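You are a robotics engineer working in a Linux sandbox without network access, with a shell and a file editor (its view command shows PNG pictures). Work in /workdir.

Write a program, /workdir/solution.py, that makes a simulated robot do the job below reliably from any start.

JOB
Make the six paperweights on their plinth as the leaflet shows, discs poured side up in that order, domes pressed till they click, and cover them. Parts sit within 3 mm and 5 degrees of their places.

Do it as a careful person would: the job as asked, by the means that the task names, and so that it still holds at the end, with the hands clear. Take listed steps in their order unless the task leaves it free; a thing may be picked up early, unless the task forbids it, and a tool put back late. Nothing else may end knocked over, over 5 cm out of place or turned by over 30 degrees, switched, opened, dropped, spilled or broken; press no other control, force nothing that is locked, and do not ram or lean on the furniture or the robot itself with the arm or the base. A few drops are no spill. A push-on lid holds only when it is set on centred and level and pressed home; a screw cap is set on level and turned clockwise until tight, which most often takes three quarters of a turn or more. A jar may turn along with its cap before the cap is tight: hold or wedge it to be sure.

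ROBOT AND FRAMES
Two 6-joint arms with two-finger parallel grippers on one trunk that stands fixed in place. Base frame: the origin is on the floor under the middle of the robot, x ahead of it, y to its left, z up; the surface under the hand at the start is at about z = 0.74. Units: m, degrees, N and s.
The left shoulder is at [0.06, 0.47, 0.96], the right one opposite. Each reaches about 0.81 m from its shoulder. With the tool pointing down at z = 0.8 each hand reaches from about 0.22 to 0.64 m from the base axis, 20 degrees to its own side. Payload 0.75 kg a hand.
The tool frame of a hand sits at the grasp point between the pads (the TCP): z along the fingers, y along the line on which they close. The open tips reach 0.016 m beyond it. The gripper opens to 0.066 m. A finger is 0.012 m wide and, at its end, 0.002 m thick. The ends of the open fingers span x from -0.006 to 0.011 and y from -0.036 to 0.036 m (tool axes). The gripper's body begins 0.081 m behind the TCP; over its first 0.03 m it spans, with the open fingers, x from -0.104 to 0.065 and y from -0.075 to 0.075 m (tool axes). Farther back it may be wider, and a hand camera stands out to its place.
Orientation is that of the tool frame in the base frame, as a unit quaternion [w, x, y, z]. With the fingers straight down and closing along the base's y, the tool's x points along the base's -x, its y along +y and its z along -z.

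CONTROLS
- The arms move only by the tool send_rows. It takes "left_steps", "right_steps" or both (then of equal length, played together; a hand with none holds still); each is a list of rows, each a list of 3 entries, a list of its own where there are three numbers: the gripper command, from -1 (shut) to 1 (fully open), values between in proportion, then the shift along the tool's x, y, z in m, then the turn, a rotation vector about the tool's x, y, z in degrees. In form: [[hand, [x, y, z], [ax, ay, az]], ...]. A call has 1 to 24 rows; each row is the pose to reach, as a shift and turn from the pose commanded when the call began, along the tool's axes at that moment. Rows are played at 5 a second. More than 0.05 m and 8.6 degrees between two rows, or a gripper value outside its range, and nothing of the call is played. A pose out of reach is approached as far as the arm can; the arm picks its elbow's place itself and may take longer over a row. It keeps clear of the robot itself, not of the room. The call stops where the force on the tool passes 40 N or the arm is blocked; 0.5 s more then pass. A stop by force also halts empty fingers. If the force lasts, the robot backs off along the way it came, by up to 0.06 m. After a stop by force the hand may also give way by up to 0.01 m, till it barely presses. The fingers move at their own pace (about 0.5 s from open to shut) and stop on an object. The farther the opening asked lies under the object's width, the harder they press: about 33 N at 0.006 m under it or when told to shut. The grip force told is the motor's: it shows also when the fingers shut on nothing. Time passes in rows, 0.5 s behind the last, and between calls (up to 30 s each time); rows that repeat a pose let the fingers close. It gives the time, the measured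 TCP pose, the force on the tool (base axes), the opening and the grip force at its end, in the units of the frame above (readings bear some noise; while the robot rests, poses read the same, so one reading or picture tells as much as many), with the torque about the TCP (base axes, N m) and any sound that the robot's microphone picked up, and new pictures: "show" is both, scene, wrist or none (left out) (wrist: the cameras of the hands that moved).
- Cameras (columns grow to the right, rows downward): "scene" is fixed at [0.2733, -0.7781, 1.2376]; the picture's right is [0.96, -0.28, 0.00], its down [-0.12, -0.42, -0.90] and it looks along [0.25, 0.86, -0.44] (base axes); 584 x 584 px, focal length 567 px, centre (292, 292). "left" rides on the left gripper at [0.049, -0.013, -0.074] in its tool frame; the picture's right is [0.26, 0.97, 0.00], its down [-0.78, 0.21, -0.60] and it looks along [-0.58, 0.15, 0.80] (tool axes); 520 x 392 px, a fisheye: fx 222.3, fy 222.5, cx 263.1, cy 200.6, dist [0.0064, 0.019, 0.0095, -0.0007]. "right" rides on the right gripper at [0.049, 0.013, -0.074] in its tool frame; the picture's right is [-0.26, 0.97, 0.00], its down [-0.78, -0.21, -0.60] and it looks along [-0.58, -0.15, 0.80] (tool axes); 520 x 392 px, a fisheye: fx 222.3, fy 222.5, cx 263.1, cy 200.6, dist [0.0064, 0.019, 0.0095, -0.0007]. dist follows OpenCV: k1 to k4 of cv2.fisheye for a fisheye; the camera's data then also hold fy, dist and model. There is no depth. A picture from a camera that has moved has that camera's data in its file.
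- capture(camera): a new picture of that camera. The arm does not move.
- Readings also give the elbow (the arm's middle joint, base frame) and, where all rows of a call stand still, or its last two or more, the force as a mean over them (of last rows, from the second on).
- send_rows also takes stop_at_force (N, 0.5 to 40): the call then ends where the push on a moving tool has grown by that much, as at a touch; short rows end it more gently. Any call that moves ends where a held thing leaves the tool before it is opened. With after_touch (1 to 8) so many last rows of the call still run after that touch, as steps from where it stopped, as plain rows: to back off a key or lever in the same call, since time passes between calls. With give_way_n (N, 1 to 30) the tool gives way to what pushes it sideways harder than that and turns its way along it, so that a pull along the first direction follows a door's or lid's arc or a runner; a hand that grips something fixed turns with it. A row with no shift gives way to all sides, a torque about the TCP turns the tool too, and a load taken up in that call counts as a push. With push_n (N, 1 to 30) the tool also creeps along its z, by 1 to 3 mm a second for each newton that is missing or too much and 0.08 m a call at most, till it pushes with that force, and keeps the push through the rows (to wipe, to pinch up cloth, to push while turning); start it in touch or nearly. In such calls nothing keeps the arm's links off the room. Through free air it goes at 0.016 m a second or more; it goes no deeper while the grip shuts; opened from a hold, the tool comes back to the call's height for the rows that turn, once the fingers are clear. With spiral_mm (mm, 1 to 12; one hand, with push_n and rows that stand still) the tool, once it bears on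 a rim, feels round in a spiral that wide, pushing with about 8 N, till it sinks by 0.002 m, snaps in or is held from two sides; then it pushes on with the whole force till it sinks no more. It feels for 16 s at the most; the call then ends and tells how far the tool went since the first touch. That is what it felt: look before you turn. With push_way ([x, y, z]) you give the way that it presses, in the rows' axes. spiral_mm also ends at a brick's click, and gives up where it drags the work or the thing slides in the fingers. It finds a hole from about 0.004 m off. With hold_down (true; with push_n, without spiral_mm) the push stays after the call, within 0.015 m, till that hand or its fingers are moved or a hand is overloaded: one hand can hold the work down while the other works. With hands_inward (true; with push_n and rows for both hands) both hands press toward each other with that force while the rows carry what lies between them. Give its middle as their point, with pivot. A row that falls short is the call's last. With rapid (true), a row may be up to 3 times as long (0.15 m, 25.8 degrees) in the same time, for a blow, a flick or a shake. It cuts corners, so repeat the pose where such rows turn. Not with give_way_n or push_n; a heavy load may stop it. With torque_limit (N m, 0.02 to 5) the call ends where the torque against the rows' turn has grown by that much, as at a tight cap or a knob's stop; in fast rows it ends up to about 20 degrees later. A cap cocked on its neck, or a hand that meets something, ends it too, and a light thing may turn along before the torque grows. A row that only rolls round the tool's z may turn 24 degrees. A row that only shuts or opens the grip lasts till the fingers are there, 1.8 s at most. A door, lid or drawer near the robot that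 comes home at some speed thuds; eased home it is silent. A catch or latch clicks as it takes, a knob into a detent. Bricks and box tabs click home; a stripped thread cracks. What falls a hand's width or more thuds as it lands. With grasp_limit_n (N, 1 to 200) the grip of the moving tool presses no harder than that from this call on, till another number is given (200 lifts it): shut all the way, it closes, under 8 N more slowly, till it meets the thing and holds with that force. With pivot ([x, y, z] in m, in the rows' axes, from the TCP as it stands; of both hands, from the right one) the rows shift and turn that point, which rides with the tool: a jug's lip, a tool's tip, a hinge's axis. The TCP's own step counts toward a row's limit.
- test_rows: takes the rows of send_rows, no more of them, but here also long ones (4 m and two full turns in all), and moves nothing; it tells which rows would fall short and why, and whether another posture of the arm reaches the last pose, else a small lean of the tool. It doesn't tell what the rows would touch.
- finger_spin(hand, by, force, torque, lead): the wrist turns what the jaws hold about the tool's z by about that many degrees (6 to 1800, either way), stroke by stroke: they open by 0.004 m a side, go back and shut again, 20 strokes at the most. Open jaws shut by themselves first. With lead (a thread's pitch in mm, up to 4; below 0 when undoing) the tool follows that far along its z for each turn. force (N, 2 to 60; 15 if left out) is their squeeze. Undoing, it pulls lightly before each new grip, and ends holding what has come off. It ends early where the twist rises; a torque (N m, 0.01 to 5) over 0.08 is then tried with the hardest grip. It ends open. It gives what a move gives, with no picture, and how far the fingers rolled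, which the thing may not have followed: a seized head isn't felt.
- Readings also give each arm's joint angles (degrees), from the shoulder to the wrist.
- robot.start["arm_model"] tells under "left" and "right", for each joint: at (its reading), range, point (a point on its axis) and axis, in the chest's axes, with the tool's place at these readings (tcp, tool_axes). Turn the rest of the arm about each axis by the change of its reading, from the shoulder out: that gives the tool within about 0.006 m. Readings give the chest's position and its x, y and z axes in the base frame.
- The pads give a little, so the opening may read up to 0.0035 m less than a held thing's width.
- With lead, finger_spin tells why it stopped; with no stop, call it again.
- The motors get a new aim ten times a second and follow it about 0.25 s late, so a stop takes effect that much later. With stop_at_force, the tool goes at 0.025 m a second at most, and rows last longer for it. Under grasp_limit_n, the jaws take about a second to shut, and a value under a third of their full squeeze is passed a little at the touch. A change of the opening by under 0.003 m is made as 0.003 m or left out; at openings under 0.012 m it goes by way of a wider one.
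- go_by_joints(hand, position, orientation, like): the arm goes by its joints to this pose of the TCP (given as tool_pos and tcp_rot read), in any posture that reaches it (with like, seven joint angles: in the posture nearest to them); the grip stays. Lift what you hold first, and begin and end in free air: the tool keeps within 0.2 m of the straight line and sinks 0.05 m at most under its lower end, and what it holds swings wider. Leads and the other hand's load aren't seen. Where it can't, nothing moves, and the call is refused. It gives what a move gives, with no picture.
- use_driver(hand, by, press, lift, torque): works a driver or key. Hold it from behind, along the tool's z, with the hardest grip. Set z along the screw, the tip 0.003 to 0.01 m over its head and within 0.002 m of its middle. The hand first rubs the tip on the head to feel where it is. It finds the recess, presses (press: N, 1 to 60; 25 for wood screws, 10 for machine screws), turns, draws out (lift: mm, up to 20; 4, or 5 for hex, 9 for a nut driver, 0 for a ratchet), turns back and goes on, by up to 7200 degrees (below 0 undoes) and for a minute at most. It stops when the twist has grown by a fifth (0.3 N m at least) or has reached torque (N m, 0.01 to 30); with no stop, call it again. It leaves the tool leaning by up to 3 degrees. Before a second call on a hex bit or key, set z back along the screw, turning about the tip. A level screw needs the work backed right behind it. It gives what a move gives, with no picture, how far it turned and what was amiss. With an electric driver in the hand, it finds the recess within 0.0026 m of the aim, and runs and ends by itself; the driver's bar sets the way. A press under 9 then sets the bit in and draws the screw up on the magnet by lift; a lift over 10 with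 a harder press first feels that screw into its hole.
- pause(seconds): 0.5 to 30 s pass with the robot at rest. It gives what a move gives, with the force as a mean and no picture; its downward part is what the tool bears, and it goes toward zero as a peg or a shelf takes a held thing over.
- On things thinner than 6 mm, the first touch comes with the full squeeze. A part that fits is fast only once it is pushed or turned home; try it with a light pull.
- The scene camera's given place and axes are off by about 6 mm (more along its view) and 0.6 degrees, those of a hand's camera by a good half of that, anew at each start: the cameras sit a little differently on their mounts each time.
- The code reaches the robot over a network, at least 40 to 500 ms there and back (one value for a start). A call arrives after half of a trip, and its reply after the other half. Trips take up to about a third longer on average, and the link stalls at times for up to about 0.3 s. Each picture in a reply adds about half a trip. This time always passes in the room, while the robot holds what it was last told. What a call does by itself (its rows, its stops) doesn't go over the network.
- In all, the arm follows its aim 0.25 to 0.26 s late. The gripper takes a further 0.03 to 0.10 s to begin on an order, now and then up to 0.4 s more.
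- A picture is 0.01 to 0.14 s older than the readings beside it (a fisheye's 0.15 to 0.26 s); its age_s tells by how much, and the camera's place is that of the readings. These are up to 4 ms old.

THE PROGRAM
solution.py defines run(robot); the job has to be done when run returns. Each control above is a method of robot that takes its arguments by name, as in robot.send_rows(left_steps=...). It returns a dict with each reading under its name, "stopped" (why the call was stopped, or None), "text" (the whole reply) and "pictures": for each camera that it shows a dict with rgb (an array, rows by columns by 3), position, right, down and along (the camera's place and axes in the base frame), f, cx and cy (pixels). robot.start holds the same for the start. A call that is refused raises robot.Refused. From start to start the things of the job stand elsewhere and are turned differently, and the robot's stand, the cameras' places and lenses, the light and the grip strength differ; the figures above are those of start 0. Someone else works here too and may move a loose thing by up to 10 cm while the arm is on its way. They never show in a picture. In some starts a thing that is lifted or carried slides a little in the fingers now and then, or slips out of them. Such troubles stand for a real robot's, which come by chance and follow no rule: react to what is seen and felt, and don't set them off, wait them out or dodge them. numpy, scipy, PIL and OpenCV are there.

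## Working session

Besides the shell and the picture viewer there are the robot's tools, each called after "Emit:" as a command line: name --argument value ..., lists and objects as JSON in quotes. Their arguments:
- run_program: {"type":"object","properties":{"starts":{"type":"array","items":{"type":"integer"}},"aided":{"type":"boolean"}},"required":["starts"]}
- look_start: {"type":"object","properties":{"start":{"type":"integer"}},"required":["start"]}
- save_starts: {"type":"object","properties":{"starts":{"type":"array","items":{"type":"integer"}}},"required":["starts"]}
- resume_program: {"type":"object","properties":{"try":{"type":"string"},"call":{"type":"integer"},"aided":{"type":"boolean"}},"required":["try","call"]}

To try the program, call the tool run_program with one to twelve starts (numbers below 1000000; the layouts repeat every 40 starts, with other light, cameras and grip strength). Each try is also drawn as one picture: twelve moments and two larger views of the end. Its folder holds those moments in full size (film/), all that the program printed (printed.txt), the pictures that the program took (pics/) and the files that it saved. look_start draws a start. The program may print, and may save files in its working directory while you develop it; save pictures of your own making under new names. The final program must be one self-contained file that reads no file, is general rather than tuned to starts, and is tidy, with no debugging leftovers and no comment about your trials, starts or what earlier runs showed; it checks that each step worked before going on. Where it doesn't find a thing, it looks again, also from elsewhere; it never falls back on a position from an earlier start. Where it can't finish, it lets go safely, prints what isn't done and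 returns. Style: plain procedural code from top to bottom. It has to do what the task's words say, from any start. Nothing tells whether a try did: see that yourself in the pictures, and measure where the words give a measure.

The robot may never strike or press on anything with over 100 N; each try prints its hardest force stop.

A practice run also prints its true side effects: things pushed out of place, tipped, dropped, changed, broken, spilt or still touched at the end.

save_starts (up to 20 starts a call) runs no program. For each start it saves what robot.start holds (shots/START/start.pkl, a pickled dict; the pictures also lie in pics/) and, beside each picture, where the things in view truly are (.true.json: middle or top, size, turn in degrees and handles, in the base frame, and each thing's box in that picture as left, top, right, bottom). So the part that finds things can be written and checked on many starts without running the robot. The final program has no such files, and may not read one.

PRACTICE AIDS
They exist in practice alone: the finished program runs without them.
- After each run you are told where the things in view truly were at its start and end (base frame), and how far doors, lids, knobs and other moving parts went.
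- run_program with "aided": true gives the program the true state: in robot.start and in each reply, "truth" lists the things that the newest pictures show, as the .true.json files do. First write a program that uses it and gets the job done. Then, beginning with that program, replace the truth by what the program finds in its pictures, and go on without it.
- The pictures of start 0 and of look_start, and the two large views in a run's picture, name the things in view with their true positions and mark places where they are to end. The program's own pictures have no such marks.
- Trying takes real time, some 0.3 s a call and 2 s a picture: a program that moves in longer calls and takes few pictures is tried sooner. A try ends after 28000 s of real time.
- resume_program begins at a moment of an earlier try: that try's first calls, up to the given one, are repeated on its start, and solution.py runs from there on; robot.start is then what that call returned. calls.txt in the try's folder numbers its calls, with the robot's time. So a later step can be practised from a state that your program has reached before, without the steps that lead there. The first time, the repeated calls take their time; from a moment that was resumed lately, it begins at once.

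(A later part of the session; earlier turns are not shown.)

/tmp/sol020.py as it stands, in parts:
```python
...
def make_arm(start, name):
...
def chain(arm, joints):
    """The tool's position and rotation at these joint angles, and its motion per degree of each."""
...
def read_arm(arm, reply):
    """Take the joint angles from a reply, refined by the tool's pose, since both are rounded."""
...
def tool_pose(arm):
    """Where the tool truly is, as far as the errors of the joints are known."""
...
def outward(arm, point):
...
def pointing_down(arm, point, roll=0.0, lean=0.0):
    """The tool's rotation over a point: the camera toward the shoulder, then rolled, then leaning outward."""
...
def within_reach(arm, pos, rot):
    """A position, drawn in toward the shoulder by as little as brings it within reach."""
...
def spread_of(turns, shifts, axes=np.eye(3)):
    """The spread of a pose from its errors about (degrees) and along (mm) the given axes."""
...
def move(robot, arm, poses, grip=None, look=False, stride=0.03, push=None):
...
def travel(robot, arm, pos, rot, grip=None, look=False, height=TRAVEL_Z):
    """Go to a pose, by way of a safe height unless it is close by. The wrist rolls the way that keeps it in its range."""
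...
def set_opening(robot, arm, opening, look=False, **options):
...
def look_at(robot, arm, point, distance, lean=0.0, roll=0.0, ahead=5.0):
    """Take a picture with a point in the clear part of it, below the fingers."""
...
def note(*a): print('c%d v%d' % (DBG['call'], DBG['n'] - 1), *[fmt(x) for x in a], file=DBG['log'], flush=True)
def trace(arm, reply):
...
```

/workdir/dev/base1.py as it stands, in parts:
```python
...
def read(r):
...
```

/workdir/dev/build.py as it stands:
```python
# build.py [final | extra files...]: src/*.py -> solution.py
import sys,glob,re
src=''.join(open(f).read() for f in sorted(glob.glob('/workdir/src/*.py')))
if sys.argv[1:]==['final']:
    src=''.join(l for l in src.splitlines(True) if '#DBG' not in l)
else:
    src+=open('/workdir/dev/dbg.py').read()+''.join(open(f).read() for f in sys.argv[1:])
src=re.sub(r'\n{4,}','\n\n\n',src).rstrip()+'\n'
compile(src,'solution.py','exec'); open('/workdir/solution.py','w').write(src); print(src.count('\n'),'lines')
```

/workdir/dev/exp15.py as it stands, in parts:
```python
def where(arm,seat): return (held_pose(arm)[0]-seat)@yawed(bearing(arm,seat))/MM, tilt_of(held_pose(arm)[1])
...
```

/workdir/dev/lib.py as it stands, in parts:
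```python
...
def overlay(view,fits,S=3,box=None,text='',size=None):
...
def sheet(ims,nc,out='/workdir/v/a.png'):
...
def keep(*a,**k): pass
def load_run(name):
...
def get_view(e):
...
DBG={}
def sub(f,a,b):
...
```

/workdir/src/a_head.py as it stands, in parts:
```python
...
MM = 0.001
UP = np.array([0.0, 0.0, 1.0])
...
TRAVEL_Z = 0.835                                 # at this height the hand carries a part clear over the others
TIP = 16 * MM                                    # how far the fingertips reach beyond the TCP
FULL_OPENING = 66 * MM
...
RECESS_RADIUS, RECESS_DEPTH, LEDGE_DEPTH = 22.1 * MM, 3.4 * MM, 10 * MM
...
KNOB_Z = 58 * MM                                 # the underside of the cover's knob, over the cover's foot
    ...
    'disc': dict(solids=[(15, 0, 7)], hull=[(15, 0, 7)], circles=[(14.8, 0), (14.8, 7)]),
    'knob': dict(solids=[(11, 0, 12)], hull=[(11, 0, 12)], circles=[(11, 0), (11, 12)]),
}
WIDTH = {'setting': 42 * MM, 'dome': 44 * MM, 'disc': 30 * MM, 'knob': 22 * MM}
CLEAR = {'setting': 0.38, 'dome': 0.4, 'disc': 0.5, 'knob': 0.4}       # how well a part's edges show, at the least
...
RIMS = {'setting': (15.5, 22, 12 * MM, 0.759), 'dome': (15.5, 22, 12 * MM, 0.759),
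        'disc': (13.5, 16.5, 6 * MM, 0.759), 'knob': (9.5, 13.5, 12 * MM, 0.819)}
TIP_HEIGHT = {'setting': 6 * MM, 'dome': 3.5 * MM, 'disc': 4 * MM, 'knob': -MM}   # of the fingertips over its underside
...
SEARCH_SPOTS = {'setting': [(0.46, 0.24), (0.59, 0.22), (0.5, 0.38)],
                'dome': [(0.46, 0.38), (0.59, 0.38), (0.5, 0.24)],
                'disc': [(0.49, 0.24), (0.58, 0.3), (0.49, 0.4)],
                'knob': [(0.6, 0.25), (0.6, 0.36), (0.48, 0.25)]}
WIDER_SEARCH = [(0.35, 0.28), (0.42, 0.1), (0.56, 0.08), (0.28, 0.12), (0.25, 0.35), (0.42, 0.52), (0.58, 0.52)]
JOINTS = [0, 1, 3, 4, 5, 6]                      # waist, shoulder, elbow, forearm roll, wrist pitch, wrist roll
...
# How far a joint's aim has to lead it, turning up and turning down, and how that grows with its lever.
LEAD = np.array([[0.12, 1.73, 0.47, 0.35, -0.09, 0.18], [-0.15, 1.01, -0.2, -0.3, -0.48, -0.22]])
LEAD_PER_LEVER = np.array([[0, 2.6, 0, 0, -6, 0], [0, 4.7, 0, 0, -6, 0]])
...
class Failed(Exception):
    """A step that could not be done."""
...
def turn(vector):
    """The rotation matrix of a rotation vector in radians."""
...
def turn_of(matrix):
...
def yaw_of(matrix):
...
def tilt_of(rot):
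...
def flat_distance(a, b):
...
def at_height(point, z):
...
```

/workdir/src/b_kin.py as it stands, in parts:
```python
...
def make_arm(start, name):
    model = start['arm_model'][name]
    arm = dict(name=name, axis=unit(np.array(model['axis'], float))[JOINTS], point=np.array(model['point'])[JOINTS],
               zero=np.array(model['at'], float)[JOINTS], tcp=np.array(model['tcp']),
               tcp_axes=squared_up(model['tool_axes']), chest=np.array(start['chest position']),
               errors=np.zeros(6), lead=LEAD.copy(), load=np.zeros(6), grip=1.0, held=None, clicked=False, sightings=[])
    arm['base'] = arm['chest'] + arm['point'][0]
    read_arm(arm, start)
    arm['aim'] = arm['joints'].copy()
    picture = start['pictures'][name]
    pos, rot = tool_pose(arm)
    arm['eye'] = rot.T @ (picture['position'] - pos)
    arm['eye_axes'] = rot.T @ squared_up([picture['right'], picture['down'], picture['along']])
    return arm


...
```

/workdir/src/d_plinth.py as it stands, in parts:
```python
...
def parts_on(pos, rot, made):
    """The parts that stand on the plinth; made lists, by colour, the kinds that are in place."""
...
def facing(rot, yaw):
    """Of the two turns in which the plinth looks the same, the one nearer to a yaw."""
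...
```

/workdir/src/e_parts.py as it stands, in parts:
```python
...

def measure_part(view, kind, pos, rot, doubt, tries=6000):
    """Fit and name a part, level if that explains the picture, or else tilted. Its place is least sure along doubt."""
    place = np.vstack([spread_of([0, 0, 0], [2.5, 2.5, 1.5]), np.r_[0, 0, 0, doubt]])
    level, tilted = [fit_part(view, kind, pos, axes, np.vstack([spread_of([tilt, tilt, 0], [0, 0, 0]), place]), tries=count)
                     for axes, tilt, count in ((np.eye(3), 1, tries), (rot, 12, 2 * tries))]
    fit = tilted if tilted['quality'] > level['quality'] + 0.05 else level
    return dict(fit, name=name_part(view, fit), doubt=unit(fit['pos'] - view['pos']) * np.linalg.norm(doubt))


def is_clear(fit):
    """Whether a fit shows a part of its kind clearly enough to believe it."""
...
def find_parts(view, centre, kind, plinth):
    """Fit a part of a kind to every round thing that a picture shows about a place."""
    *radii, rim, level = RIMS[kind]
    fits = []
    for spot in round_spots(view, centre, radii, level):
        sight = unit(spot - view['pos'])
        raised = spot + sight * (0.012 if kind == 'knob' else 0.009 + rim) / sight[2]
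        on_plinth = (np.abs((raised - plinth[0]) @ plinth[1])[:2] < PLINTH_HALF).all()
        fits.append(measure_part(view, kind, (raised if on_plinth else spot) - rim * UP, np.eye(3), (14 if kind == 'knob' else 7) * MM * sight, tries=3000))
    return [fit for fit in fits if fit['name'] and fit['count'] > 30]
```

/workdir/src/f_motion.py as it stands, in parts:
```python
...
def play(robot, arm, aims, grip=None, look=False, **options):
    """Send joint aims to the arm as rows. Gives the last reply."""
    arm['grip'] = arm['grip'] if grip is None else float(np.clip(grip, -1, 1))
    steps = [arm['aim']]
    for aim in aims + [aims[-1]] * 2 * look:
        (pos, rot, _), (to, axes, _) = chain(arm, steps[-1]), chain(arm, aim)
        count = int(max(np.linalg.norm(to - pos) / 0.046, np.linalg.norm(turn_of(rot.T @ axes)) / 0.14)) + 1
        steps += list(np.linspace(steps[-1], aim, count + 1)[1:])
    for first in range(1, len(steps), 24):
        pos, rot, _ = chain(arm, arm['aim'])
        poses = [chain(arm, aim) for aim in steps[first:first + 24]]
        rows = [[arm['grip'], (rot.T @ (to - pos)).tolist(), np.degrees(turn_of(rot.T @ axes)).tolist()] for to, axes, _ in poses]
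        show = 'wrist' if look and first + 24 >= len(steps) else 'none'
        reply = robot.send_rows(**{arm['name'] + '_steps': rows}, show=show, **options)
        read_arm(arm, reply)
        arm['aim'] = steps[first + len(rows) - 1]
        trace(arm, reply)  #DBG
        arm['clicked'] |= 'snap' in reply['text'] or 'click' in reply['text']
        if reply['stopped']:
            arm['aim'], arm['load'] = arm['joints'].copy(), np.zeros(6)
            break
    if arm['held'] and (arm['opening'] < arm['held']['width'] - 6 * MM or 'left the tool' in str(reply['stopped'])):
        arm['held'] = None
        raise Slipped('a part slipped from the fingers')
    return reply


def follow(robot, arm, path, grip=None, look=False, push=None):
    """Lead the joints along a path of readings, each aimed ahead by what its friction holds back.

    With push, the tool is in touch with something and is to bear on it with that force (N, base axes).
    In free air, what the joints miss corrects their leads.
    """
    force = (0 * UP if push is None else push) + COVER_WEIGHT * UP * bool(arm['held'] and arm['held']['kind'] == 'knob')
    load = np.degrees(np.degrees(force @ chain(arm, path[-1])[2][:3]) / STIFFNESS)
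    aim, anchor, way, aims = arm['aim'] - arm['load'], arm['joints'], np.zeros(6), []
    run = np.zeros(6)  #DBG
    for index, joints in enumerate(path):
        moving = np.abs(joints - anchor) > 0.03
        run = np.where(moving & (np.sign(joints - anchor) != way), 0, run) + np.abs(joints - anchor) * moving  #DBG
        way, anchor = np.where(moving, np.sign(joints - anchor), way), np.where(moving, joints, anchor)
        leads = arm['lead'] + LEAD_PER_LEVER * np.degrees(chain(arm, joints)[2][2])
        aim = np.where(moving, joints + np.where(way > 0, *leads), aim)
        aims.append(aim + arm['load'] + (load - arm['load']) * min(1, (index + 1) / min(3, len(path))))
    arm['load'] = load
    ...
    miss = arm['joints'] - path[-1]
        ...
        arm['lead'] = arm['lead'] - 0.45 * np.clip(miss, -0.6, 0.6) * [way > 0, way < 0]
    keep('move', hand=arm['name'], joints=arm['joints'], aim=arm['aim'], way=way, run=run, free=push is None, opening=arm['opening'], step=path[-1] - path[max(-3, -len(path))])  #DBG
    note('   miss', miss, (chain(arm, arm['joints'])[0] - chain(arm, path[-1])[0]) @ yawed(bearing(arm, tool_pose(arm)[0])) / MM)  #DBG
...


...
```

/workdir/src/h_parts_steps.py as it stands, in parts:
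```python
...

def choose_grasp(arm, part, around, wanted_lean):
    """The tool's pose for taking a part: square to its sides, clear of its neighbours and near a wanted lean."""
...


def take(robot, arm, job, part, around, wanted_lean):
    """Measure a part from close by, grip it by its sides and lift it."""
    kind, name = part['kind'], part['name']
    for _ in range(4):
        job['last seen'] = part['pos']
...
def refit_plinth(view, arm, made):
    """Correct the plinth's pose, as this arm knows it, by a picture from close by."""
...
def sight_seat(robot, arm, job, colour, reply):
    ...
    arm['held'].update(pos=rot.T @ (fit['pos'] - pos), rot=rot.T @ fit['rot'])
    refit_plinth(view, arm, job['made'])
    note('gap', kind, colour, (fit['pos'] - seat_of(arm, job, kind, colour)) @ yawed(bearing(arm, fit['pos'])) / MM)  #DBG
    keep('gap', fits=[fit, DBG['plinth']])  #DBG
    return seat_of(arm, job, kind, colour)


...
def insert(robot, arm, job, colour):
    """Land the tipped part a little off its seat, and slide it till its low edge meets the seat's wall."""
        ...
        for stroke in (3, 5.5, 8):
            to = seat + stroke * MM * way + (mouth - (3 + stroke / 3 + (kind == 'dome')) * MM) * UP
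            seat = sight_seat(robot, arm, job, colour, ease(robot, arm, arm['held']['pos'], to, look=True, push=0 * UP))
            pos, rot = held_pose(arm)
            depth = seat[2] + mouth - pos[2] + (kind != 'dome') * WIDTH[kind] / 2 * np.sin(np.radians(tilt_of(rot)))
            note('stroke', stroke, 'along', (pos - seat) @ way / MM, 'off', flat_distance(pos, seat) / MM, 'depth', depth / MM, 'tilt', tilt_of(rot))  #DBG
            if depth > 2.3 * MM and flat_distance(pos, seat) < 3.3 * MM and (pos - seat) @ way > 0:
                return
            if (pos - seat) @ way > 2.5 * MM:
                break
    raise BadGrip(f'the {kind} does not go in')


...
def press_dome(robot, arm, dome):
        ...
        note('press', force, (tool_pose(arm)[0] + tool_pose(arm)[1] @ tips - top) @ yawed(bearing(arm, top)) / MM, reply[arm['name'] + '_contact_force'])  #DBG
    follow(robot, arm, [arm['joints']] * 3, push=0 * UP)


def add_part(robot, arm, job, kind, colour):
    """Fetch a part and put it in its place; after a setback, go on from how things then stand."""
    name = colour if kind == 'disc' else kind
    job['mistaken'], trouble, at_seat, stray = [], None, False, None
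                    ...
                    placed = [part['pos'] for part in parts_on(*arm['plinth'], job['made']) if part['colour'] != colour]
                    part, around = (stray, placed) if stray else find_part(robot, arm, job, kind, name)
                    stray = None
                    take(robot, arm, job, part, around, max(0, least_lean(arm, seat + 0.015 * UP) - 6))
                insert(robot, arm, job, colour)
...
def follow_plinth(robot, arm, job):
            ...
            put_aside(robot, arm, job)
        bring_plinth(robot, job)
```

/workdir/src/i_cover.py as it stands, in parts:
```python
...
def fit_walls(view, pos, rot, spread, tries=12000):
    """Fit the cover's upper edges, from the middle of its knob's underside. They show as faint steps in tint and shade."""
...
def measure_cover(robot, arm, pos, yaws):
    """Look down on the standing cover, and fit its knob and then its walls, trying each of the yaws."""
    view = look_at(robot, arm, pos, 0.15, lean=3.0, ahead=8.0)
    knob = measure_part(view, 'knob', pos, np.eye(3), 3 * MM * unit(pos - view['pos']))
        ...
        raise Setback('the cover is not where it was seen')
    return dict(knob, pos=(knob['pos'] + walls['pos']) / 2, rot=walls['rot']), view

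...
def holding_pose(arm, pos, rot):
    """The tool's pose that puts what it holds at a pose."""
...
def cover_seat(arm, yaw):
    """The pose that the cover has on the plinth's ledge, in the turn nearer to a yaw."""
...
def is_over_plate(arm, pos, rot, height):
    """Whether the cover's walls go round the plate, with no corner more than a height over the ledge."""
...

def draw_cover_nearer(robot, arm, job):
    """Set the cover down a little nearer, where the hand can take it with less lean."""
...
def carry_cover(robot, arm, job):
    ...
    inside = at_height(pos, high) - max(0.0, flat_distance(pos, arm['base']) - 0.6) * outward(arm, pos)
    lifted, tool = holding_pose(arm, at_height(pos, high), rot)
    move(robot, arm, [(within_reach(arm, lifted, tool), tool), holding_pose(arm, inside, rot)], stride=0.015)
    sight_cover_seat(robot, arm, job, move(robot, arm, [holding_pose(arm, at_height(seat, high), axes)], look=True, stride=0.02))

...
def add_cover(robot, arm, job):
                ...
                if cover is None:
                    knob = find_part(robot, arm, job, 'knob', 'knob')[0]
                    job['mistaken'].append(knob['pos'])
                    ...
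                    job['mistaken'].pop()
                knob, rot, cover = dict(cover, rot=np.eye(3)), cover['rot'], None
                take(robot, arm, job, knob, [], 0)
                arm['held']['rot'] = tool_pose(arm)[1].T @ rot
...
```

```bash
cd /workdir; cat > /tmp/t.py <<'E'
exec(open('/workdir/dev/lib.py').read())
ims=[]
for run,n in (('021_start4',125),('021_start4',131),('021_start0',143),('021_start1',137),('021_start13',138),('020_start7',131)):
    V,K=load_run(run); ks=[k for k in K if k['n']==n and k['tag']=='fit']
    v=get_view(V[n]); walls,knob=ks[0]['fits']; pl=ks[1]['fits'][0]
    seat=pl['pos']+(KNOB_Z-LEDGE_DEPTH)*pl['rot'][:,2]; ax=facing(pl['rot'],yaw_of(walls['rot']))
    lev=fit_walls(v,seat,ax,spread_of([.2,.2,.6],[1.2,1.2,.5]))
    print(run,n,'knob',ax.T@(knob['pos']-seat)/MM,'walls',round(walls['quality'],2),ax.T@(walls['pos']-seat)/MM,np.degrees(turn_of(ax.T@walls['rot'])),'level',round(lev['quality'],2),ax.T@(lev['pos']-seat)/MM,np.degrees(turn_of(ax.T@lev['rot'])))
    for d in (0,1,2,3):
        a=np.radians([4.1,-4.1,2.8,-2.8][d])*ax[:,d//2]
        f=fit_walls(v,seat+5*MM*UP,turn(a)@ax,spread_of([.4,.4,1],[2,2,.5])); print('    tilted',d,round(f['quality'],2),ax.T@(f['pos']-seat)/MM)
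    if len(ims)<2: ims.append(overlay(v,[walls,lev],S=2,text=run))
sheet(ims,2)
E
python3 /tmp/t.py
```

```text
021_start4 125 knob [-1.45 -0.33  1.53] walls 0.5 [-1.02 -0.19  1.1 ] [ 1.22 -2.69  1.24] level 0.57 [-1.03 -0.66 -1.09] [-0.04  0.   -0.01]
    tilted 0 0.46 [ 0.78 -0.51  4.95]
    tilted 1 0.37 [-1.05 -0.04  4.97]
    tilted 2 0.42 [-0.09  2.65  4.17]
    tilted 3 0.45 [-0.34  3.16  4.61]
021_start4 131 knob [-1.13 -0.58  0.81] walls 0.57 [-1.37 -0.99 -0.33] [ 0.93 -1.18  1.1 ] level 0.58 [-0.16 -0.65 -1.07] [ 0.1  -0.05  0.8 ]
    tilted 0 0.45 [ 1.9  -0.19  4.8 ]
    tilted 1 0.39 [1.76 0.08 4.02]
    tilted 2 0.43 [1.04 2.95 4.32]
    tilted 3 0.46 [-0.17  2.94  4.12]
021_start0 143 knob [-1.25 -0.24 -1.12] walls 0.72 [-1.13 -0.21 -1.01] [ 0.02 -0.17  0.37] level 0.73 [-1.03 -0.35 -0.84] [ 0.12 -0.09  0.16]
    tilted 0 0.47 [ 1.25 -0.13  5.22]
    tilted 1 0.37 [-0.4  -0.11  4.85]
    tilted 2 0.45 [0.26 3.45 4.87]
    tilted 3 0.49 [-1.78 -1.65  4.56]
021_start1 137 knob [ 1.05 -0.86 -0.06] walls 0.73 [ 1.63 -0.93 -0.72] [0.26 0.02 0.11] level 0.72 [ 1.63 -0.75 -0.81] [ 0.05 -0.07  0.13]
    tilted 0 0.53 [-1.18 -0.87  5.2 ]
    tilted 1 0.45 [1.08 4.66 4.06]
    tilted 2 0.49 [3.58 1.58 4.02]
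    tilted 3 0.44 [0.9  2.04 4.74]
021_start13 138 knob [ 1.84 -1.68 -0.34] walls 0.67 [ 1.69 -1.21 -0.62] [0.62 0.05 0.19] level 0.67 [ 1.56 -0.66 -0.44] [0.01 0.01 0.  ]
    tilted 0 0.46 [ 1.88 -0.86  5.39]
    tilted 1 0.43 [0.36 5.02 4.23]
    tilted 2 0.49 [-0.17  3.03  5.58]
    tilted 3 0.48 [1.15 2.66 4.73]
020_start7 131 knob [-1.01 -1.1  -0.15] walls 0.64 [-1.63 -1.3  -0.91] [-0.23 -0.44  0.4 ] level 0.64 [-0.95 -1.37 -0.85] [ 0.01 -0.04  0.18]
    tilted 0 0.46 [ 1.37 -1.64  4.8 ]
    tilted 1 0.38 [-0.77 -1.16  4.52]
    tilted 2 0.45 [0.52 1.54 4.26]
    tilted 3 0.51 [0.03 2.86 5.34]
```

View /workdir/v/a.png

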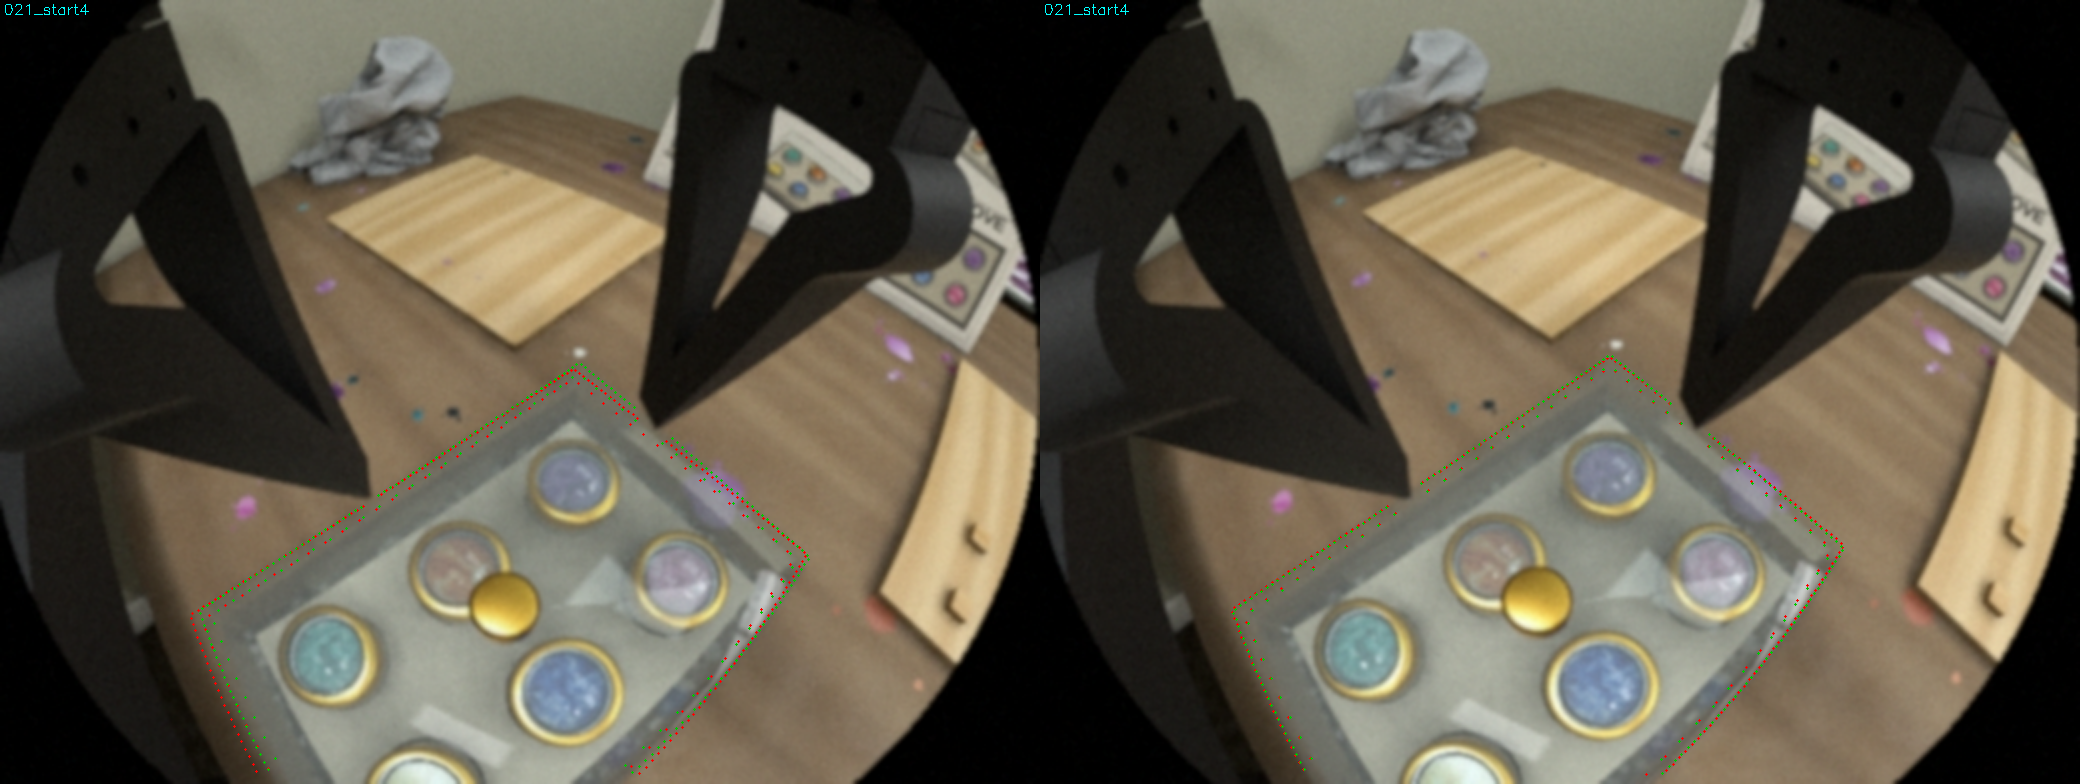

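```bash
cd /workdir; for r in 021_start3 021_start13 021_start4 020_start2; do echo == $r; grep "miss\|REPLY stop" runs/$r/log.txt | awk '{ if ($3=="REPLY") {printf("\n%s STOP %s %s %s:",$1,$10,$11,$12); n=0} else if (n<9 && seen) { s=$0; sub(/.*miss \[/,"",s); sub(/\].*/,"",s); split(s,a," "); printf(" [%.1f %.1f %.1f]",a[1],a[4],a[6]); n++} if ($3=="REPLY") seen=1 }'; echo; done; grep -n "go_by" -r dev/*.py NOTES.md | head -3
```

```text
== 021_start3

c61 STOP the held thing: [0.1 -0.4 0.3] [-0.3 0.1 0.3] [0.1 -0.3 0.1] [-0.0 0.1 -0.4] [0.0 -0.1 0.1] [0.3 -1.1 0.8] [-0.0 -0.7 0.1] [-0.2 -0.2 0.3] [-0.1 0.0 0.1]
c152 STOP the held thing: [0.2 -0.5 0.7] [-0.2 0.3 -0.1] [-0.1 0.2 -0.3] [-0.0 -0.1 0.2] [-0.1 -0.1 0.0] [0.2 -0.7 -0.1] [-0.1 -0.1 0.1] [-0.0 -0.0 0.0] [0.2 -0.3 0.7]
c209 STOP the held thing: [0.0 -0.1 0.3] [-0.1 -0.0 0.3] [-0.1 -0.1 0.1] [-0.0 0.1 -0.0] [-0.0 -0.1 0.1] [-0.0 -0.6 0.6] [0.0 -0.9 0.7] [-0.1 0.1 -0.2] [0.0 0.0 -0.0]
== 021_start13

c11 STOP the held thing: [3.5 1.4 -0.2] [0.0 -0.0 -0.0]
c13 STOP the force on: [0.1 -0.5 0.3] [0.0 -0.1 -0.3] [-0.1 -0.0 -0.0] [0.1 -0.2 -0.1] [0.1 -0.3 -0.1] [-0.5 0.8 2.4] [-0.5 0.8 2.4] [-0.4 0.6 2.5] [-0.2 0.4 2.5]
== 021_start4

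c361 STOP the force on: [0.1 0.0 -0.4] [1.8 -1.2 0.3] [1.6 -1.1 0.1] [1.3 -0.7 0.2] [1.2 -0.5 0.3] [1.0 -0.4 0.1] [0.7 0.1 -0.2] [0.4 0.0 0.1] [0.2 0.0 0.0]
== 020_start2
```

```bash
cd /workdir; cat > dev/exp18.py <<'E'
def run(robot):
    arm=make_arm(robot.start,'right')
    A,B=np.array([0.5,-0.3,0.86]),np.array([0.33,-0.05,0.86])
    def shuttle(tag):
        note(tag)
        for p in (B,A,B,A):
            lead=arm['lead'].copy()
            travel(robot,arm,p,pointing_down(arm,p,0,5)); arm['lead']=lead
    def sync(tag):
        pos,rot,_=chain(arm,arm['aim']); j=arm['joints'].copy()
        like=np.zeros(7); like[JOINTS]=arm['aim']
        r=robot.go_by_joints(hand='right',position=pos.tolist(),orientation=np.roll(Rotation.from_matrix(rot).as_quat(),1).tolist(),like=like.tolist())
        read_arm(arm,r); note(tag,arm['joints']-j,arm['joints']-arm['aim'],r['stopped'],r['clock'],r['text'][:400])
    shuttle('plain'); sync('sync0'); shuttle('after sync0')
    arm['aim']=arm['aim']+[1.5,0,0,1,0,2]
    shuttle('offset'); sync('sync1'); shuttle('after sync1')
E
python3 dev/build.py dev/exp18.py
```

```text
1456 lines
```

Emit:
run_program --starts '[4]'

```text
start 4: the program ran to its end; ended at 53 s after 18 calls; force stops 0; side effects: none; picture: runs/022_start4/film.png
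truly, at the start (base frame, m): slate plinth middle [0.488, -0.052, 0.752], turned -2.0 degrees; metal setting middle [0.483, 0.231, 0.758], turned 106.0 degrees; teal poured disc middle [0.483, -0.341, 0.759], turned -96.0 degrees; metal setting middle [0.498, 0.152, 0.758], turned -90.0 degrees; orange poured disc middle [0.541, -0.348, 0.759], turned -96.0 degrees; metal setting middle [0.569, 0.225, 0.758], turned -90.0 degrees; purple poured disc middle [0.497, -0.218, 0.759], turned -96.0 degrees; metal setting middle [0.57, 0.153, 0.758], turned -90.0 degrees; yellow poured disc middle [0.547, -0.286, 0.759], turned -96.0 degrees; metal setting middle [0.641, 0.225, 0.758], turned -90.0 degrees; blue poured disc middle [0.554, -0.224, 0.759], turned -96.0 degrees; metal setting middle [0.652, 0.142, 0.758], turned -66.0 degrees; pink poured disc middle [0.49, -0.28, 0.759], turned -96.0 degrees; clear cover middle [0.672, -0.3, 0.784], turned -96.0 degrees; glass dome middle [0.496, 0.368, 0.76], turned -90.0 degrees; glass dome middle [0.497, 0.296, 0.76], turned -90.0 degrees
truly, at the end (base frame, m): slate plinth middle [0.488, -0.052, 0.752], turned -2.0 degrees; metal setting middle [0.483, 0.231, 0.758], turned 106.0 degrees; teal poured disc middle [0.483, -0.341, 0.759], turned -96.0 degrees; metal setting middle [0.498, 0.152, 0.758], turned -90.0 degrees; orange poured disc middle [0.541, -0.348, 0.759], turned -96.0 degrees; metal setting middle [0.569, 0.225, 0.758], turned -90.0 degrees; purple poured disc middle [0.497, -0.218, 0.759], turned -96.0 degrees; metal setting middle [0.57, 0.153, 0.758], turned -90.0 degrees; yellow poured disc middle [0.547, -0.286, 0.759], turned -96.0 degrees; metal setting middle [0.641, 0.225, 0.758], turned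 -90.0 degrees; blue poured disc middle [0.554, -0.224, 0.759], turned -96.0 degrees; metal setting middle [0.652, 0.142, 0.758], turned -66.0 degrees; pink poured disc middle [0.49, -0.28, 0.759], turned -96.0 degrees; clear cover middle [0.672, -0.3, 0.784], turned -96.0 degrees; glass dome middle [0.496, 0.368, 0.76], turned -90.0 degrees; glass dome middle [0.497, 0.296, 0.76], turned -90.0 degrees
```

```bash
cd /workdir; cut -c1-300 runs/022*/log.txt
```

```text
c0 v-1 plain
c1 v-1    miss [-0.66 0.12 0.11 -0.69 -0.02 0.37] [-0.66 -7.86 -1.59]
c2 v-1    miss [-0.05 0.33 -0.03 0.72 0.05 -0.15] [-0.54 1.70 -2.58]
c3 v-1    miss [-0.73 0.09 0.31 -0.48 -0.23 0.15] [-1.08 -7.84 -2.30]
c4 v-1    miss [0.15 0.04 0.35 0.61 0.02 0.07] [-2.17 3.06 -2.04]
c4 v-1 sync0 [-0.19 0.77 -0.07 -0.09 -0.05 -0.18] [0.11 0.31 0.48 0.18 -0.04 -0.28] None 13.5 clock: 13.5
left_tool_pos: [0.3478, 0.044, 0.9811]
left_tcp_rot: [-0.008, 0.004, 1.0, 0.006]
left_contact_force: [0.6, -1.1, 1.3]
left_wrist_torque: [0.08, 0.1, -0.03]
left_opening: 0.066
left_gripper_force: 0.1
left_joint angles: [55.8, 34.2, 0.0, 54.6, 0.4, 92.4, 55.3]
left_elbow: [0.1821, 0.2901, 1.175]
right_tool_pos: [0.4967, -0.2999, 0.852]
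right_tcp_rot: [0.033, -0.181, 0.983, 0.01]
right_c
c4 v-1 after sync0
c5 v-1    miss [-0.48 0.78 0.70 -0.29 -0.12 -0.14] [-4.99 -5.06 -10.2]
c6 v-1    miss [-0.02 0.64 0.73 0.43 -0.15 0.08] [-5.04 1.10 -8.79]
c7 v-1    miss [-0.41 0.89 0.71 -0.41 -0.21 0.16] [-4.96 -4.88 -11.2]
c8 v-1    miss [0.18 0.53 0.77 0.12 -0.05 0.26] [-5.40 1.85 -8.08]
c8 v-1 offset
c9 v-1    miss [-1.17 -0.78 4.42 -1.30 -1.82 -1.56] [-17.6 -14.2 -14.7]
c10 v-1    miss [-1.59 0.93 0.25 -0.62 0.25 -2.09] [-3.82 -14.9 -8.90]
c11 v-1    miss [-1.15 -0.67 4.13 -0.48 -1.43 -1.45] [-17.5 -11.5 -14.3]
c12 v-1    miss [-1.54 0.95 0.33 -0.67 0.14 -2.03] [-3.99 -14.7 -9.47]
c12 v-1 sync1 [1.42 0.03 0.02 0.66 -0.39 1.97] [0.02 0.48 0.56 -0.36 -0.26 -0.24] None 40.2 clock: 40.2
left_tool_pos: [0.3484, 0.0444, 0.9816]
left_tcp_rot: [-0.008, 0.004, 1.0, 0.006]
left_contact_force: [0.1, 0.0, -1.1]
left_wrist_torque: [-0.05, 0.01, 0.01]
left_opening: 0.066
left_gripper_force: 0.1
left_joint angles: [55.8, 34.2, 0.0, 54.5, 0.3, 92.4, 55.3]
left_elbow: [0.1831, 0.2899, 1.175]
right_tool_pos: [0.4975, -0.3021, 0.8503]
right_tcp_rot: [0.034, -0.183, 0.983, 0.006]
rig
c12 v-1 after sync1
c13 v-1    miss [-0.56 0.82 0.54 0.22 -0.01 -0.07] [-4.56 -4.18 -9.80]
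c14 v-1    miss [0.03 0.81 0.93 -0.36 -0.45 -0.24] [-5.51 -0.79 -11.0]
c15 v-1    miss [-0.39 1.01 0.39 0.28 0.17 0.43] [-4.64 -2.56 -10.7]
c16 v-1    miss [0.19 0.92 0.33 -0.38 0.15 -0.15] [-4.17 0.47 -9.20]
```

```bash
cd /workdir; cat dev/an7.py | head -50
cat > /tmp/e.py <<'E'
exec(open('/workdir/dev/lib.py').read())
sub('a_head',"""'knob': dict(solids=[(11, 0, 12)], hull=[(11, 0, 12)], circles=[(11, 0), (11, 12)]),""",
"""'knob': dict(solids=[(6.5, -9, 0), (11, 0, 12)], hull=[(11, 0, 12)], circles=[(6.5, -9), (11, 0), (11, 12)]),""")
sub('a_head',"'knob': (9.5, 13.5, 12 * MM, 0.819)}","'knob': (9.5, 13.5, 7 * MM, 0.814)}")
sub('a_head',"[[0.12, 1.73, 0.47, 0.35, -0.09, 0.18], [-0.15, 1.01, -0.2, -0.3, -0.48, -0.22]]","[[0.12, 1.1, 0.05, 0.35, -0.09, 0.18], [-0.15, 0.4, -0.6, -0.3, -0.48, -0.22]]")
sub('e_parts',"def measure_part(view, kind, pos, rot, doubt, tries=6000):","def measure_part(view, kind, pos, rot, doubt, tries=6000, slack=2.5):")
sub('e_parts',"[2.5, 2.5, 1.5]), np.r_[0, 0, 0, doubt]])","[slack, slack, 1.5]), np.r_[0, 0, 0, doubt]])")
sub('e_parts',"""        fits.append(measure_part(view, kind, (raised if on_plinth else spot) - rim * UP, np.eye(3), (14 if kind == 'knob' else 7) * MM * sight, tries=3000))
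""","""        doubt, tries, slack = (10, 9000, 4.0) if kind == 'knob' else (7, 3000, 2.5)
        fits.append(measure_part(view, kind, (raised if on_plinth else spot) - rim * UP, np.eye(3), doubt * MM * sight, tries, slack))
""")
sub('b_kin',"""grip=1.0, held=None, clicked=False, sightings=[])""","""grip=1.0, held=None, clicked=False, anchored=False,
               sightings=[])""")
sub('f_motion',"""            arm['aim'], arm['load'] = arm['joints'].copy(), np.zeros(6)
""","""            arm.update(aim=arm['joints'].copy(), load=np.zeros(6), anchored=False)
""")
sub('f_motion',"""def follow(robot, arm, path""",'''def anchor(robot, arm):
    """Command the arm's aim outright. Rows count from the commanded pose, which is not known at first or after a stop."""
    pos, rot, _ = chain(arm, arm['aim'])
    try:
        reply = robot.go_by_joints(hand=arm['name'], position=pos.tolist(), like=np.insert(arm['aim'], 2, 0.0).tolist(),
                                   orientation=np.roll(Rotation.from_matrix(rot).as_quat(), 1).tolist())
    except robot.Refused:
        note('ANCHOR REFUSED')  #DBG
        return
    note('ANCHOR', arm['name'], np.array(reply[arm['name'] + '_joint angles'])[JOINTS] - arm['joints'])  #DBG
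    read_arm(arm, reply)
    trace(arm, reply)  #DBG
    arm['anchored'] = not reply['stopped']


def follow(robot, arm, path''')
sub('f_motion',"""    force = (0 * UP if push""","""    if not arm['anchored'] and tool_pose(arm)[0][2] > FREE_AIR_Z:
        anchor(robot, arm)
    force = (0 * UP if push""")
sub('f_motion',"aim, anchor, way, aims","aim, last, way, aims")
sub('f_motion',"""        moving = np.abs(joints - anchor) > 0.03
        run = np.where(moving & (np.sign(joints - anchor) != way), 0, run) + np.abs(joints - anchor) * moving  #DBG
        way, anchor = np.where(moving, np.sign(joints - anchor), way), np.where(moving, joints, anchor)
""","""        moving = np.abs(joints - last) > 0.03
        run = np.where(moving & (np.sign(joints - last) != way), 0, run) + np.abs(joints - last) * moving  #DBG
        way, last = np.where(moving, np.sign(joints - last), way), np.where(moving, joints, last)
""")
sub('f_motion',"free=push is None, opening","free=push is None, anchored=arm['anchored'], cover=bool(np.any(force)), opening")
sub('a_head',"TIP = 16 * MM ","FREE_AIR_Z = 0.85                                # above it, neither the hand nor its load touches anything\nTIP = 16 * MM ")
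# drag: leave straight upward after a slip
sub('g_plinth',"""    follow(robot, arm, [arm['joints']] * 3, push=0 * UP)
    set_opening(robot, arm, 0.04)
    now, axes = tool_pose(arm)
    job['plinth'] = (pos + at_height(now - start, 0), rot)
    move(robot, arm, [(now + UP * 0.04, axes)])
""","""    if arm['opening'] > 0.016:
        follow(robot, arm, [arm['joints']] * 3, push=0 * UP)
        set_opening(robot, arm, 0.04)
    now, axes = tool_pose(arm)
    job['plinth'] = (pos + at_height(now - start, 0), rot)
    move(robot, arm, [(within_reach(arm, now + UP * 0.04, axes), axes)], push=0 * UP)
""")
# domes
sub('h_parts',"""            to = seat + stroke * MM * way + (mouth - (3 + stroke / 3 + (kind == 'dome')) * MM) * UP
""","""            slide, sink = (min(stroke, 5), 2.5 + stroke) if kind == 'dome' else (stroke, 3 + stroke / 3)
            to = seat + slide * MM * way + (mouth - sink * MM) * UP
""")
sub('h_parts',"""            depth = seat[2] + mouth - pos[2] + (kind != 'dome') * WIDTH[kind] / 2 * np.sin(np.radians(tilt_of(rot)))
""","""            along, middle = (pos - seat) @ way, seat[2] + mouth - pos[2]
            edge = middle + WIDTH[kind] / 2 * np.sin(np.radians(tilt_of(rot)))
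            depth, slack = (middle, 4.5 * MM) if kind == 'dome' else (edge, 3.3 * MM)
""")
sub('h_parts',"""            if depth > 2.3 * MM and flat_distance(pos, seat) < 3.3 * MM and (pos - seat) @ way > 0:
                return
            if (pos - seat) @ way > 2.5 * MM:
                break
""","""            if depth > 2.3 * MM and flat_distance(pos, seat) < slack and along > 0:
                return
            if along > (slack if edge > 3.5 * MM else 2.5 * MM):
                break
""")
# cover
sub('i_cover',"""    lifted, tool = holding_pose(arm, at_height(pos, high), rot)
    move(robot, arm, [(within_reach(arm, lifted, tool), tool), holding_pose(arm, inside, rot)], stride=0.015)
""","""    lifted, tool = holding_pose(arm, at_height(pos, high if flat_distance(pos, seat) < 0.3 else min(high, pos[2] + 0.018)), rot)
    move(robot, arm, [(within_reach(arm, lifted, tool), tool), holding_pose(arm, inside, rot)], stride=0.015)
""")
sub('i_cover',"0.15, lean=3.0, ahead=8.0)","0.16, lean=3.0, ahead=11.0)")
sub('i_cover',"rot=walls['rot']), view","rot=walls['rot'], walls=walls['quality']), view")
sub('i_cover',"""            refit_plinth(view, arm, job['made'])
            keep('fit', fits=[DBG['plinth']])  #DBG
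            if is_over_plate(arm, cover['pos'], cover['rot'], 3.5 * MM):
                return
""","""            if is_covered(view, arm, job, cover):
                return
""")
sub('i_cover',"def draw_cover_nearer(",'''def is_covered(view, arm, job, cover):
    """Whether a picture shows the standing cover down on the ledge. It counts as level unless a tilt fits better."""
    refit_plinth(view, arm, job['made'])
    keep('fit', fits=[DBG['plinth']])  #DBG
    level = fit_walls(view, *cover_seat(arm, yaw_of(cover['rot'])), spread_of([0.2, 0.2, 0.6], [1.2, 1.2, 0.5]))
    note('level', level['quality'], cover['walls'])  #DBG
    return is_over_plate(arm, cover['pos'], (level if level['quality'] > cover['walls'] - 0.04 else cover)['rot'], 3.5 * MM)


def draw_cover_nearer(''')
E
python3 /tmp/e.py; sed -n 1,30p src/h_parts_steps.py | head -5; cat > /tmp/t.py <<'E'
exec(open('/workdir/dev/lib.py').read())
note=lambda *a:None
for r,ns in (('021_start3',(159,160,161,162,163,164)),('021_start13',(127,128,130)),('021_start1',(127,)),('021_start4',(111,125,131)),('021_start0',(134,143)),('020_start7',(117,131))):
    V,K=load_run(r)
    for n in ns:
        v=get_view(V[n]); t=time.time(); c=v['pos']+v['tool_rot'][:,2]*(v['pos'][2]-.81)/-v['tool_rot'][2,2]
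        fs=find_parts(v,c[:2],'knob',v['arm']['plinth'])
        print(r,n,[(np.round(f['pos']/MM).tolist(),round(f['quality'],2)) for f in fs if f['quality']>.28],round(time.time()-t,1))
E
python3 /tmp/t.py
```

```text
exec(open('/workdir/dev/lib.py').read())
rows=[]
for name in ['011_start2','011_start3','012_start3','013_start3','014_start3']:
    V,K=load_run(name)
    arms={}
    for e in V.values(): arms[e['arm']['name']]=e['arm']
    for k in K:
        if k['tag']=='move' and k.get('free') and k['hand'] in arms:
            a=arms[k['hand']]; pos,rot,J=chain(a,k['joints'])
            rows.append((name,k['hand'],k['joints'],k['aim']-k['joints'],k['way'],k['run'],J[2]*180/np.pi,k['opening'],pos))
print(len(rows))
th=[0.1,0.4,0.6,0.6,0.5,0.6]
for j in range(6):
    for w in (1,-1):
        s=[r for r in rows if r[4][j]==w and r[5][j]>th[j] and abs(r[3][j])<3]
        if len(s)<8: continue
        y=np.array([r[3][j] for r in s]); x=np.array([r[6][j] for r in s])
        A=np.c_[np.ones(len(s)),x-x.mean()]
        c=np.linalg.lstsq(A,y,rcond=None)[0]
        out=[]
        for g in (0,.15,.3,.5,.8):
            est={}; err=[]
            for r,yy,xx in zip(s,y,A@c):
                key=(r[0][-1],r[1]); e=est.get(key,0); err.append(yy-xx-e); est[key]=e+g*np.clip(yy-xx-e,-.6,.6)
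            out.append(np.median(np.abs(err))*1.48)
        print(j,w,len(s),'mean %.2f sd %.2f lever %.2f slope %.2f'%(y.mean(),y.std(),x.mean(),c[1]),np.array(out))
a=arms['left']
print('wrist pitch by r, lean')
for r in (.33,.38,.42,.46,.5,.55,.6,.65,.7):
    p=at_height(a['base']+[r,0,0],.78)
    print(r,[next((q for q in range(89,-90,-1) if can_reach(a,p,pointing_down(a,p,0,l),q)),None) for l in (-10,0,10,15,20,25,30,35,40)])


# ---------------------------------------------------------------- steps 2 to 4: taking a part

def find_part(robot, arm, job, kind, name):
021_start3 159 [([724.0, -289.0, 806.0], 0.7)] 1.0
021_start3 160 [([725.0, -288.0, 807.0], 0.63)] 1.1
021_start3 161 [([725.0, -288.0, 805.0], 0.71)] 0.9
021_start3 162 [([725.0, -289.0, 807.0], 0.64)] 1.2
021_start3 163 [] 1.0
021_start3 164 [] 1.2
021_start13 127 [([733.0, -234.0, 803.0], 0.7)] 1.0
021_start13 128 [([732.0, -231.0, 806.0], 0.6)] 1.1
021_start13 130 [([689.0, -236.0, 805.0], 0.71)] 1.0
021_start1 127 [([675.0, -298.0, 807.0], 0.68)] 1.0
021_start4 111 [([668.0, -290.0, 804.0], 0.65)] 1.0
021_start4 125 [([321.0, -11.0, 814.0], 0.76)] 0.9
021_start4 131 [([320.0, -11.0, 814.0], 0.75)] 1.0
021_start0 134 [([631.0, -230.0, 803.0], 0.75), ([745.0, -179.0, 799.0], 0.61), ([780.0, -213.0, 812.0], 0.53)] 1.0
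021_start0 143 [([339.0, 23.0, 812.0], 0.66)] 0.9
020_start7 117 [([626.0, -267.0, 803.0], 0.75)] 1.0
020_start7 131 [([331.0, 5.0, 813.0], 0.66)] 1.0
```

```bash
cd /workdir; cat > /tmp/e.py <<'E'
exec(open('/workdir/dev/lib.py').read())
s=open('/workdir/src/h_parts_steps.py').read()
a=s.index('def find_part('); b=s.index('def choose_grasp')
new='''def pick_out(robot, arm, job, kind, name, view, spot, start):
    """Of the parts that a picture shows about a spot, the one with this name that is best taken next, or None.

    That is a clear one near start. A faint one gets a closer look; places that misled before count against it.
    """
    placed = [part['pos'] for part in parts_on(*arm['plinth'], job['made']) if part['kind'] == kind]
    fits = find_parts(view, (spot + 0.04 * outward(arm, spot))[:2], kind, arm['plinth'])
    note('survey', name, [(p['name'], p['pos'] / MM, p['quality']) for p in fits if p['quality'] > 0.25])  #DBG
    for fit in fits:
        fit['misses'] = sum(flat_distance(fit['pos'], pos) < 0.015 for pos in 2 * placed + job['mistaken'])
        distance = 0 if kind == 'disc' else flat_distance(fit['pos'], start)
        fit['cost'] = fit['misses'] + (not is_clear(fit)) + 3 * distance - 2 * min(fit['quality'], CLEAR[kind] + 0.08)
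    parts = [fit for fit in fits if fit['name'] == name and fit['misses'] < 2 and fit['quality'] > CLEAR[kind] - 0.12
             and flat_distance(fit['pos'], arm['base']) < 0.76 and flat_distance(fit['pos'], spot) < 0.16]
    for part in sorted(parts, key=lambda fit: fit['cost'])[:3]:
        if part['quality'] < CLEAR[kind] + 0.06:
            view = look_at(robot, arm, part['pos'], 0.17, lean=8.0)
            part = measure_part(view, kind, part['pos'], np.eye(3), 1.5 * part['doubt'], tries=30000, slack=3.5)
            note('closer', part['name'], part['pos'] / MM, part['quality'], tilt_of(part['rot']))  #DBG
        if is_clear(part) and part['name'] == name:
            around = [fit['pos'] for fit in fits if fit['quality'] > 0.3 and flat_distance(fit['pos'], part['pos']) > 0.025]
            return dict(part, rot=part['rot'] if tilt_of(part['rot']) > 15 else np.eye(3), around=around)
        job['mistaken'].append(part['pos'])
    return None


def find_part(robot, arm, job, kind, name):
    """Look for a loose part: where it was last seen, then all over this arm's side, then once more from other angles."""
    level, lost = RIMS[kind][3] - 0.01, job.pop('last seen', None)
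    spots = [np.array([x, np.sign(arm['base'][1]) * y, level]) for x, y in SEARCH_SPOTS[kind] + WIDER_SEARCH]
    for distance, roll in ((0.26, 0.0), (0.21, 35.0)):
        if lost is not None:
            view = look_at(robot, arm, at_height(lost, level), distance, 4.0, roll, ahead=8.0)
            part = pick_out(robot, arm, job, kind, name, view, lost, lost)
            if part:
                return part
        for spot in spots:
            view = look_at(robot, arm, spot, distance, 8.0, roll, ahead=0.0)
            part = pick_out(robot, arm, job, kind, name, view, spot, arm['base'])
            if part:
                return part
        job['mistaken'].clear()
    raise Failed(f'no loose {name} {"disc " * (kind == "disc")}was found')


'''
open('/workdir/src/h_parts_steps.py','w').write(s[:a]+new+s[b:])
sub('h_parts',"part, around = (stray, placed) if stray else find_part(robot, arm, job, kind, name)","part = dict(stray, around=placed) if stray else find_part(robot, arm, job, kind, name)")
sub('h_parts',"take(robot, arm, job, part, around, max(0,","take(robot, arm, job, part, max(0,")
sub('h_parts',"def take(robot, arm, job, part, around, wanted_lean):","def take(robot, arm, job, part, wanted_lean):")
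sub('h_parts',"    kind, name = part['kind'], part['name']\n","    kind, name, around = part['kind'], part['name'], part['around']\n")
sub('i_cover',"find_part(robot, arm, job, 'knob', 'knob')[0]","find_part(robot, arm, job, 'knob', 'knob')")
sub('i_cover',"dict(cover, rot=np.eye(3)), cover['rot'], None","dict(cover, rot=np.eye(3), around=[]), cover['rot'], None")
sub('i_cover',"take(robot, arm, job, knob, [], 0)","take(robot, arm, job, knob, 0)")
E
python3 /tmp/e.py; python3 dev/build.py
```

```text
1490 lines
```

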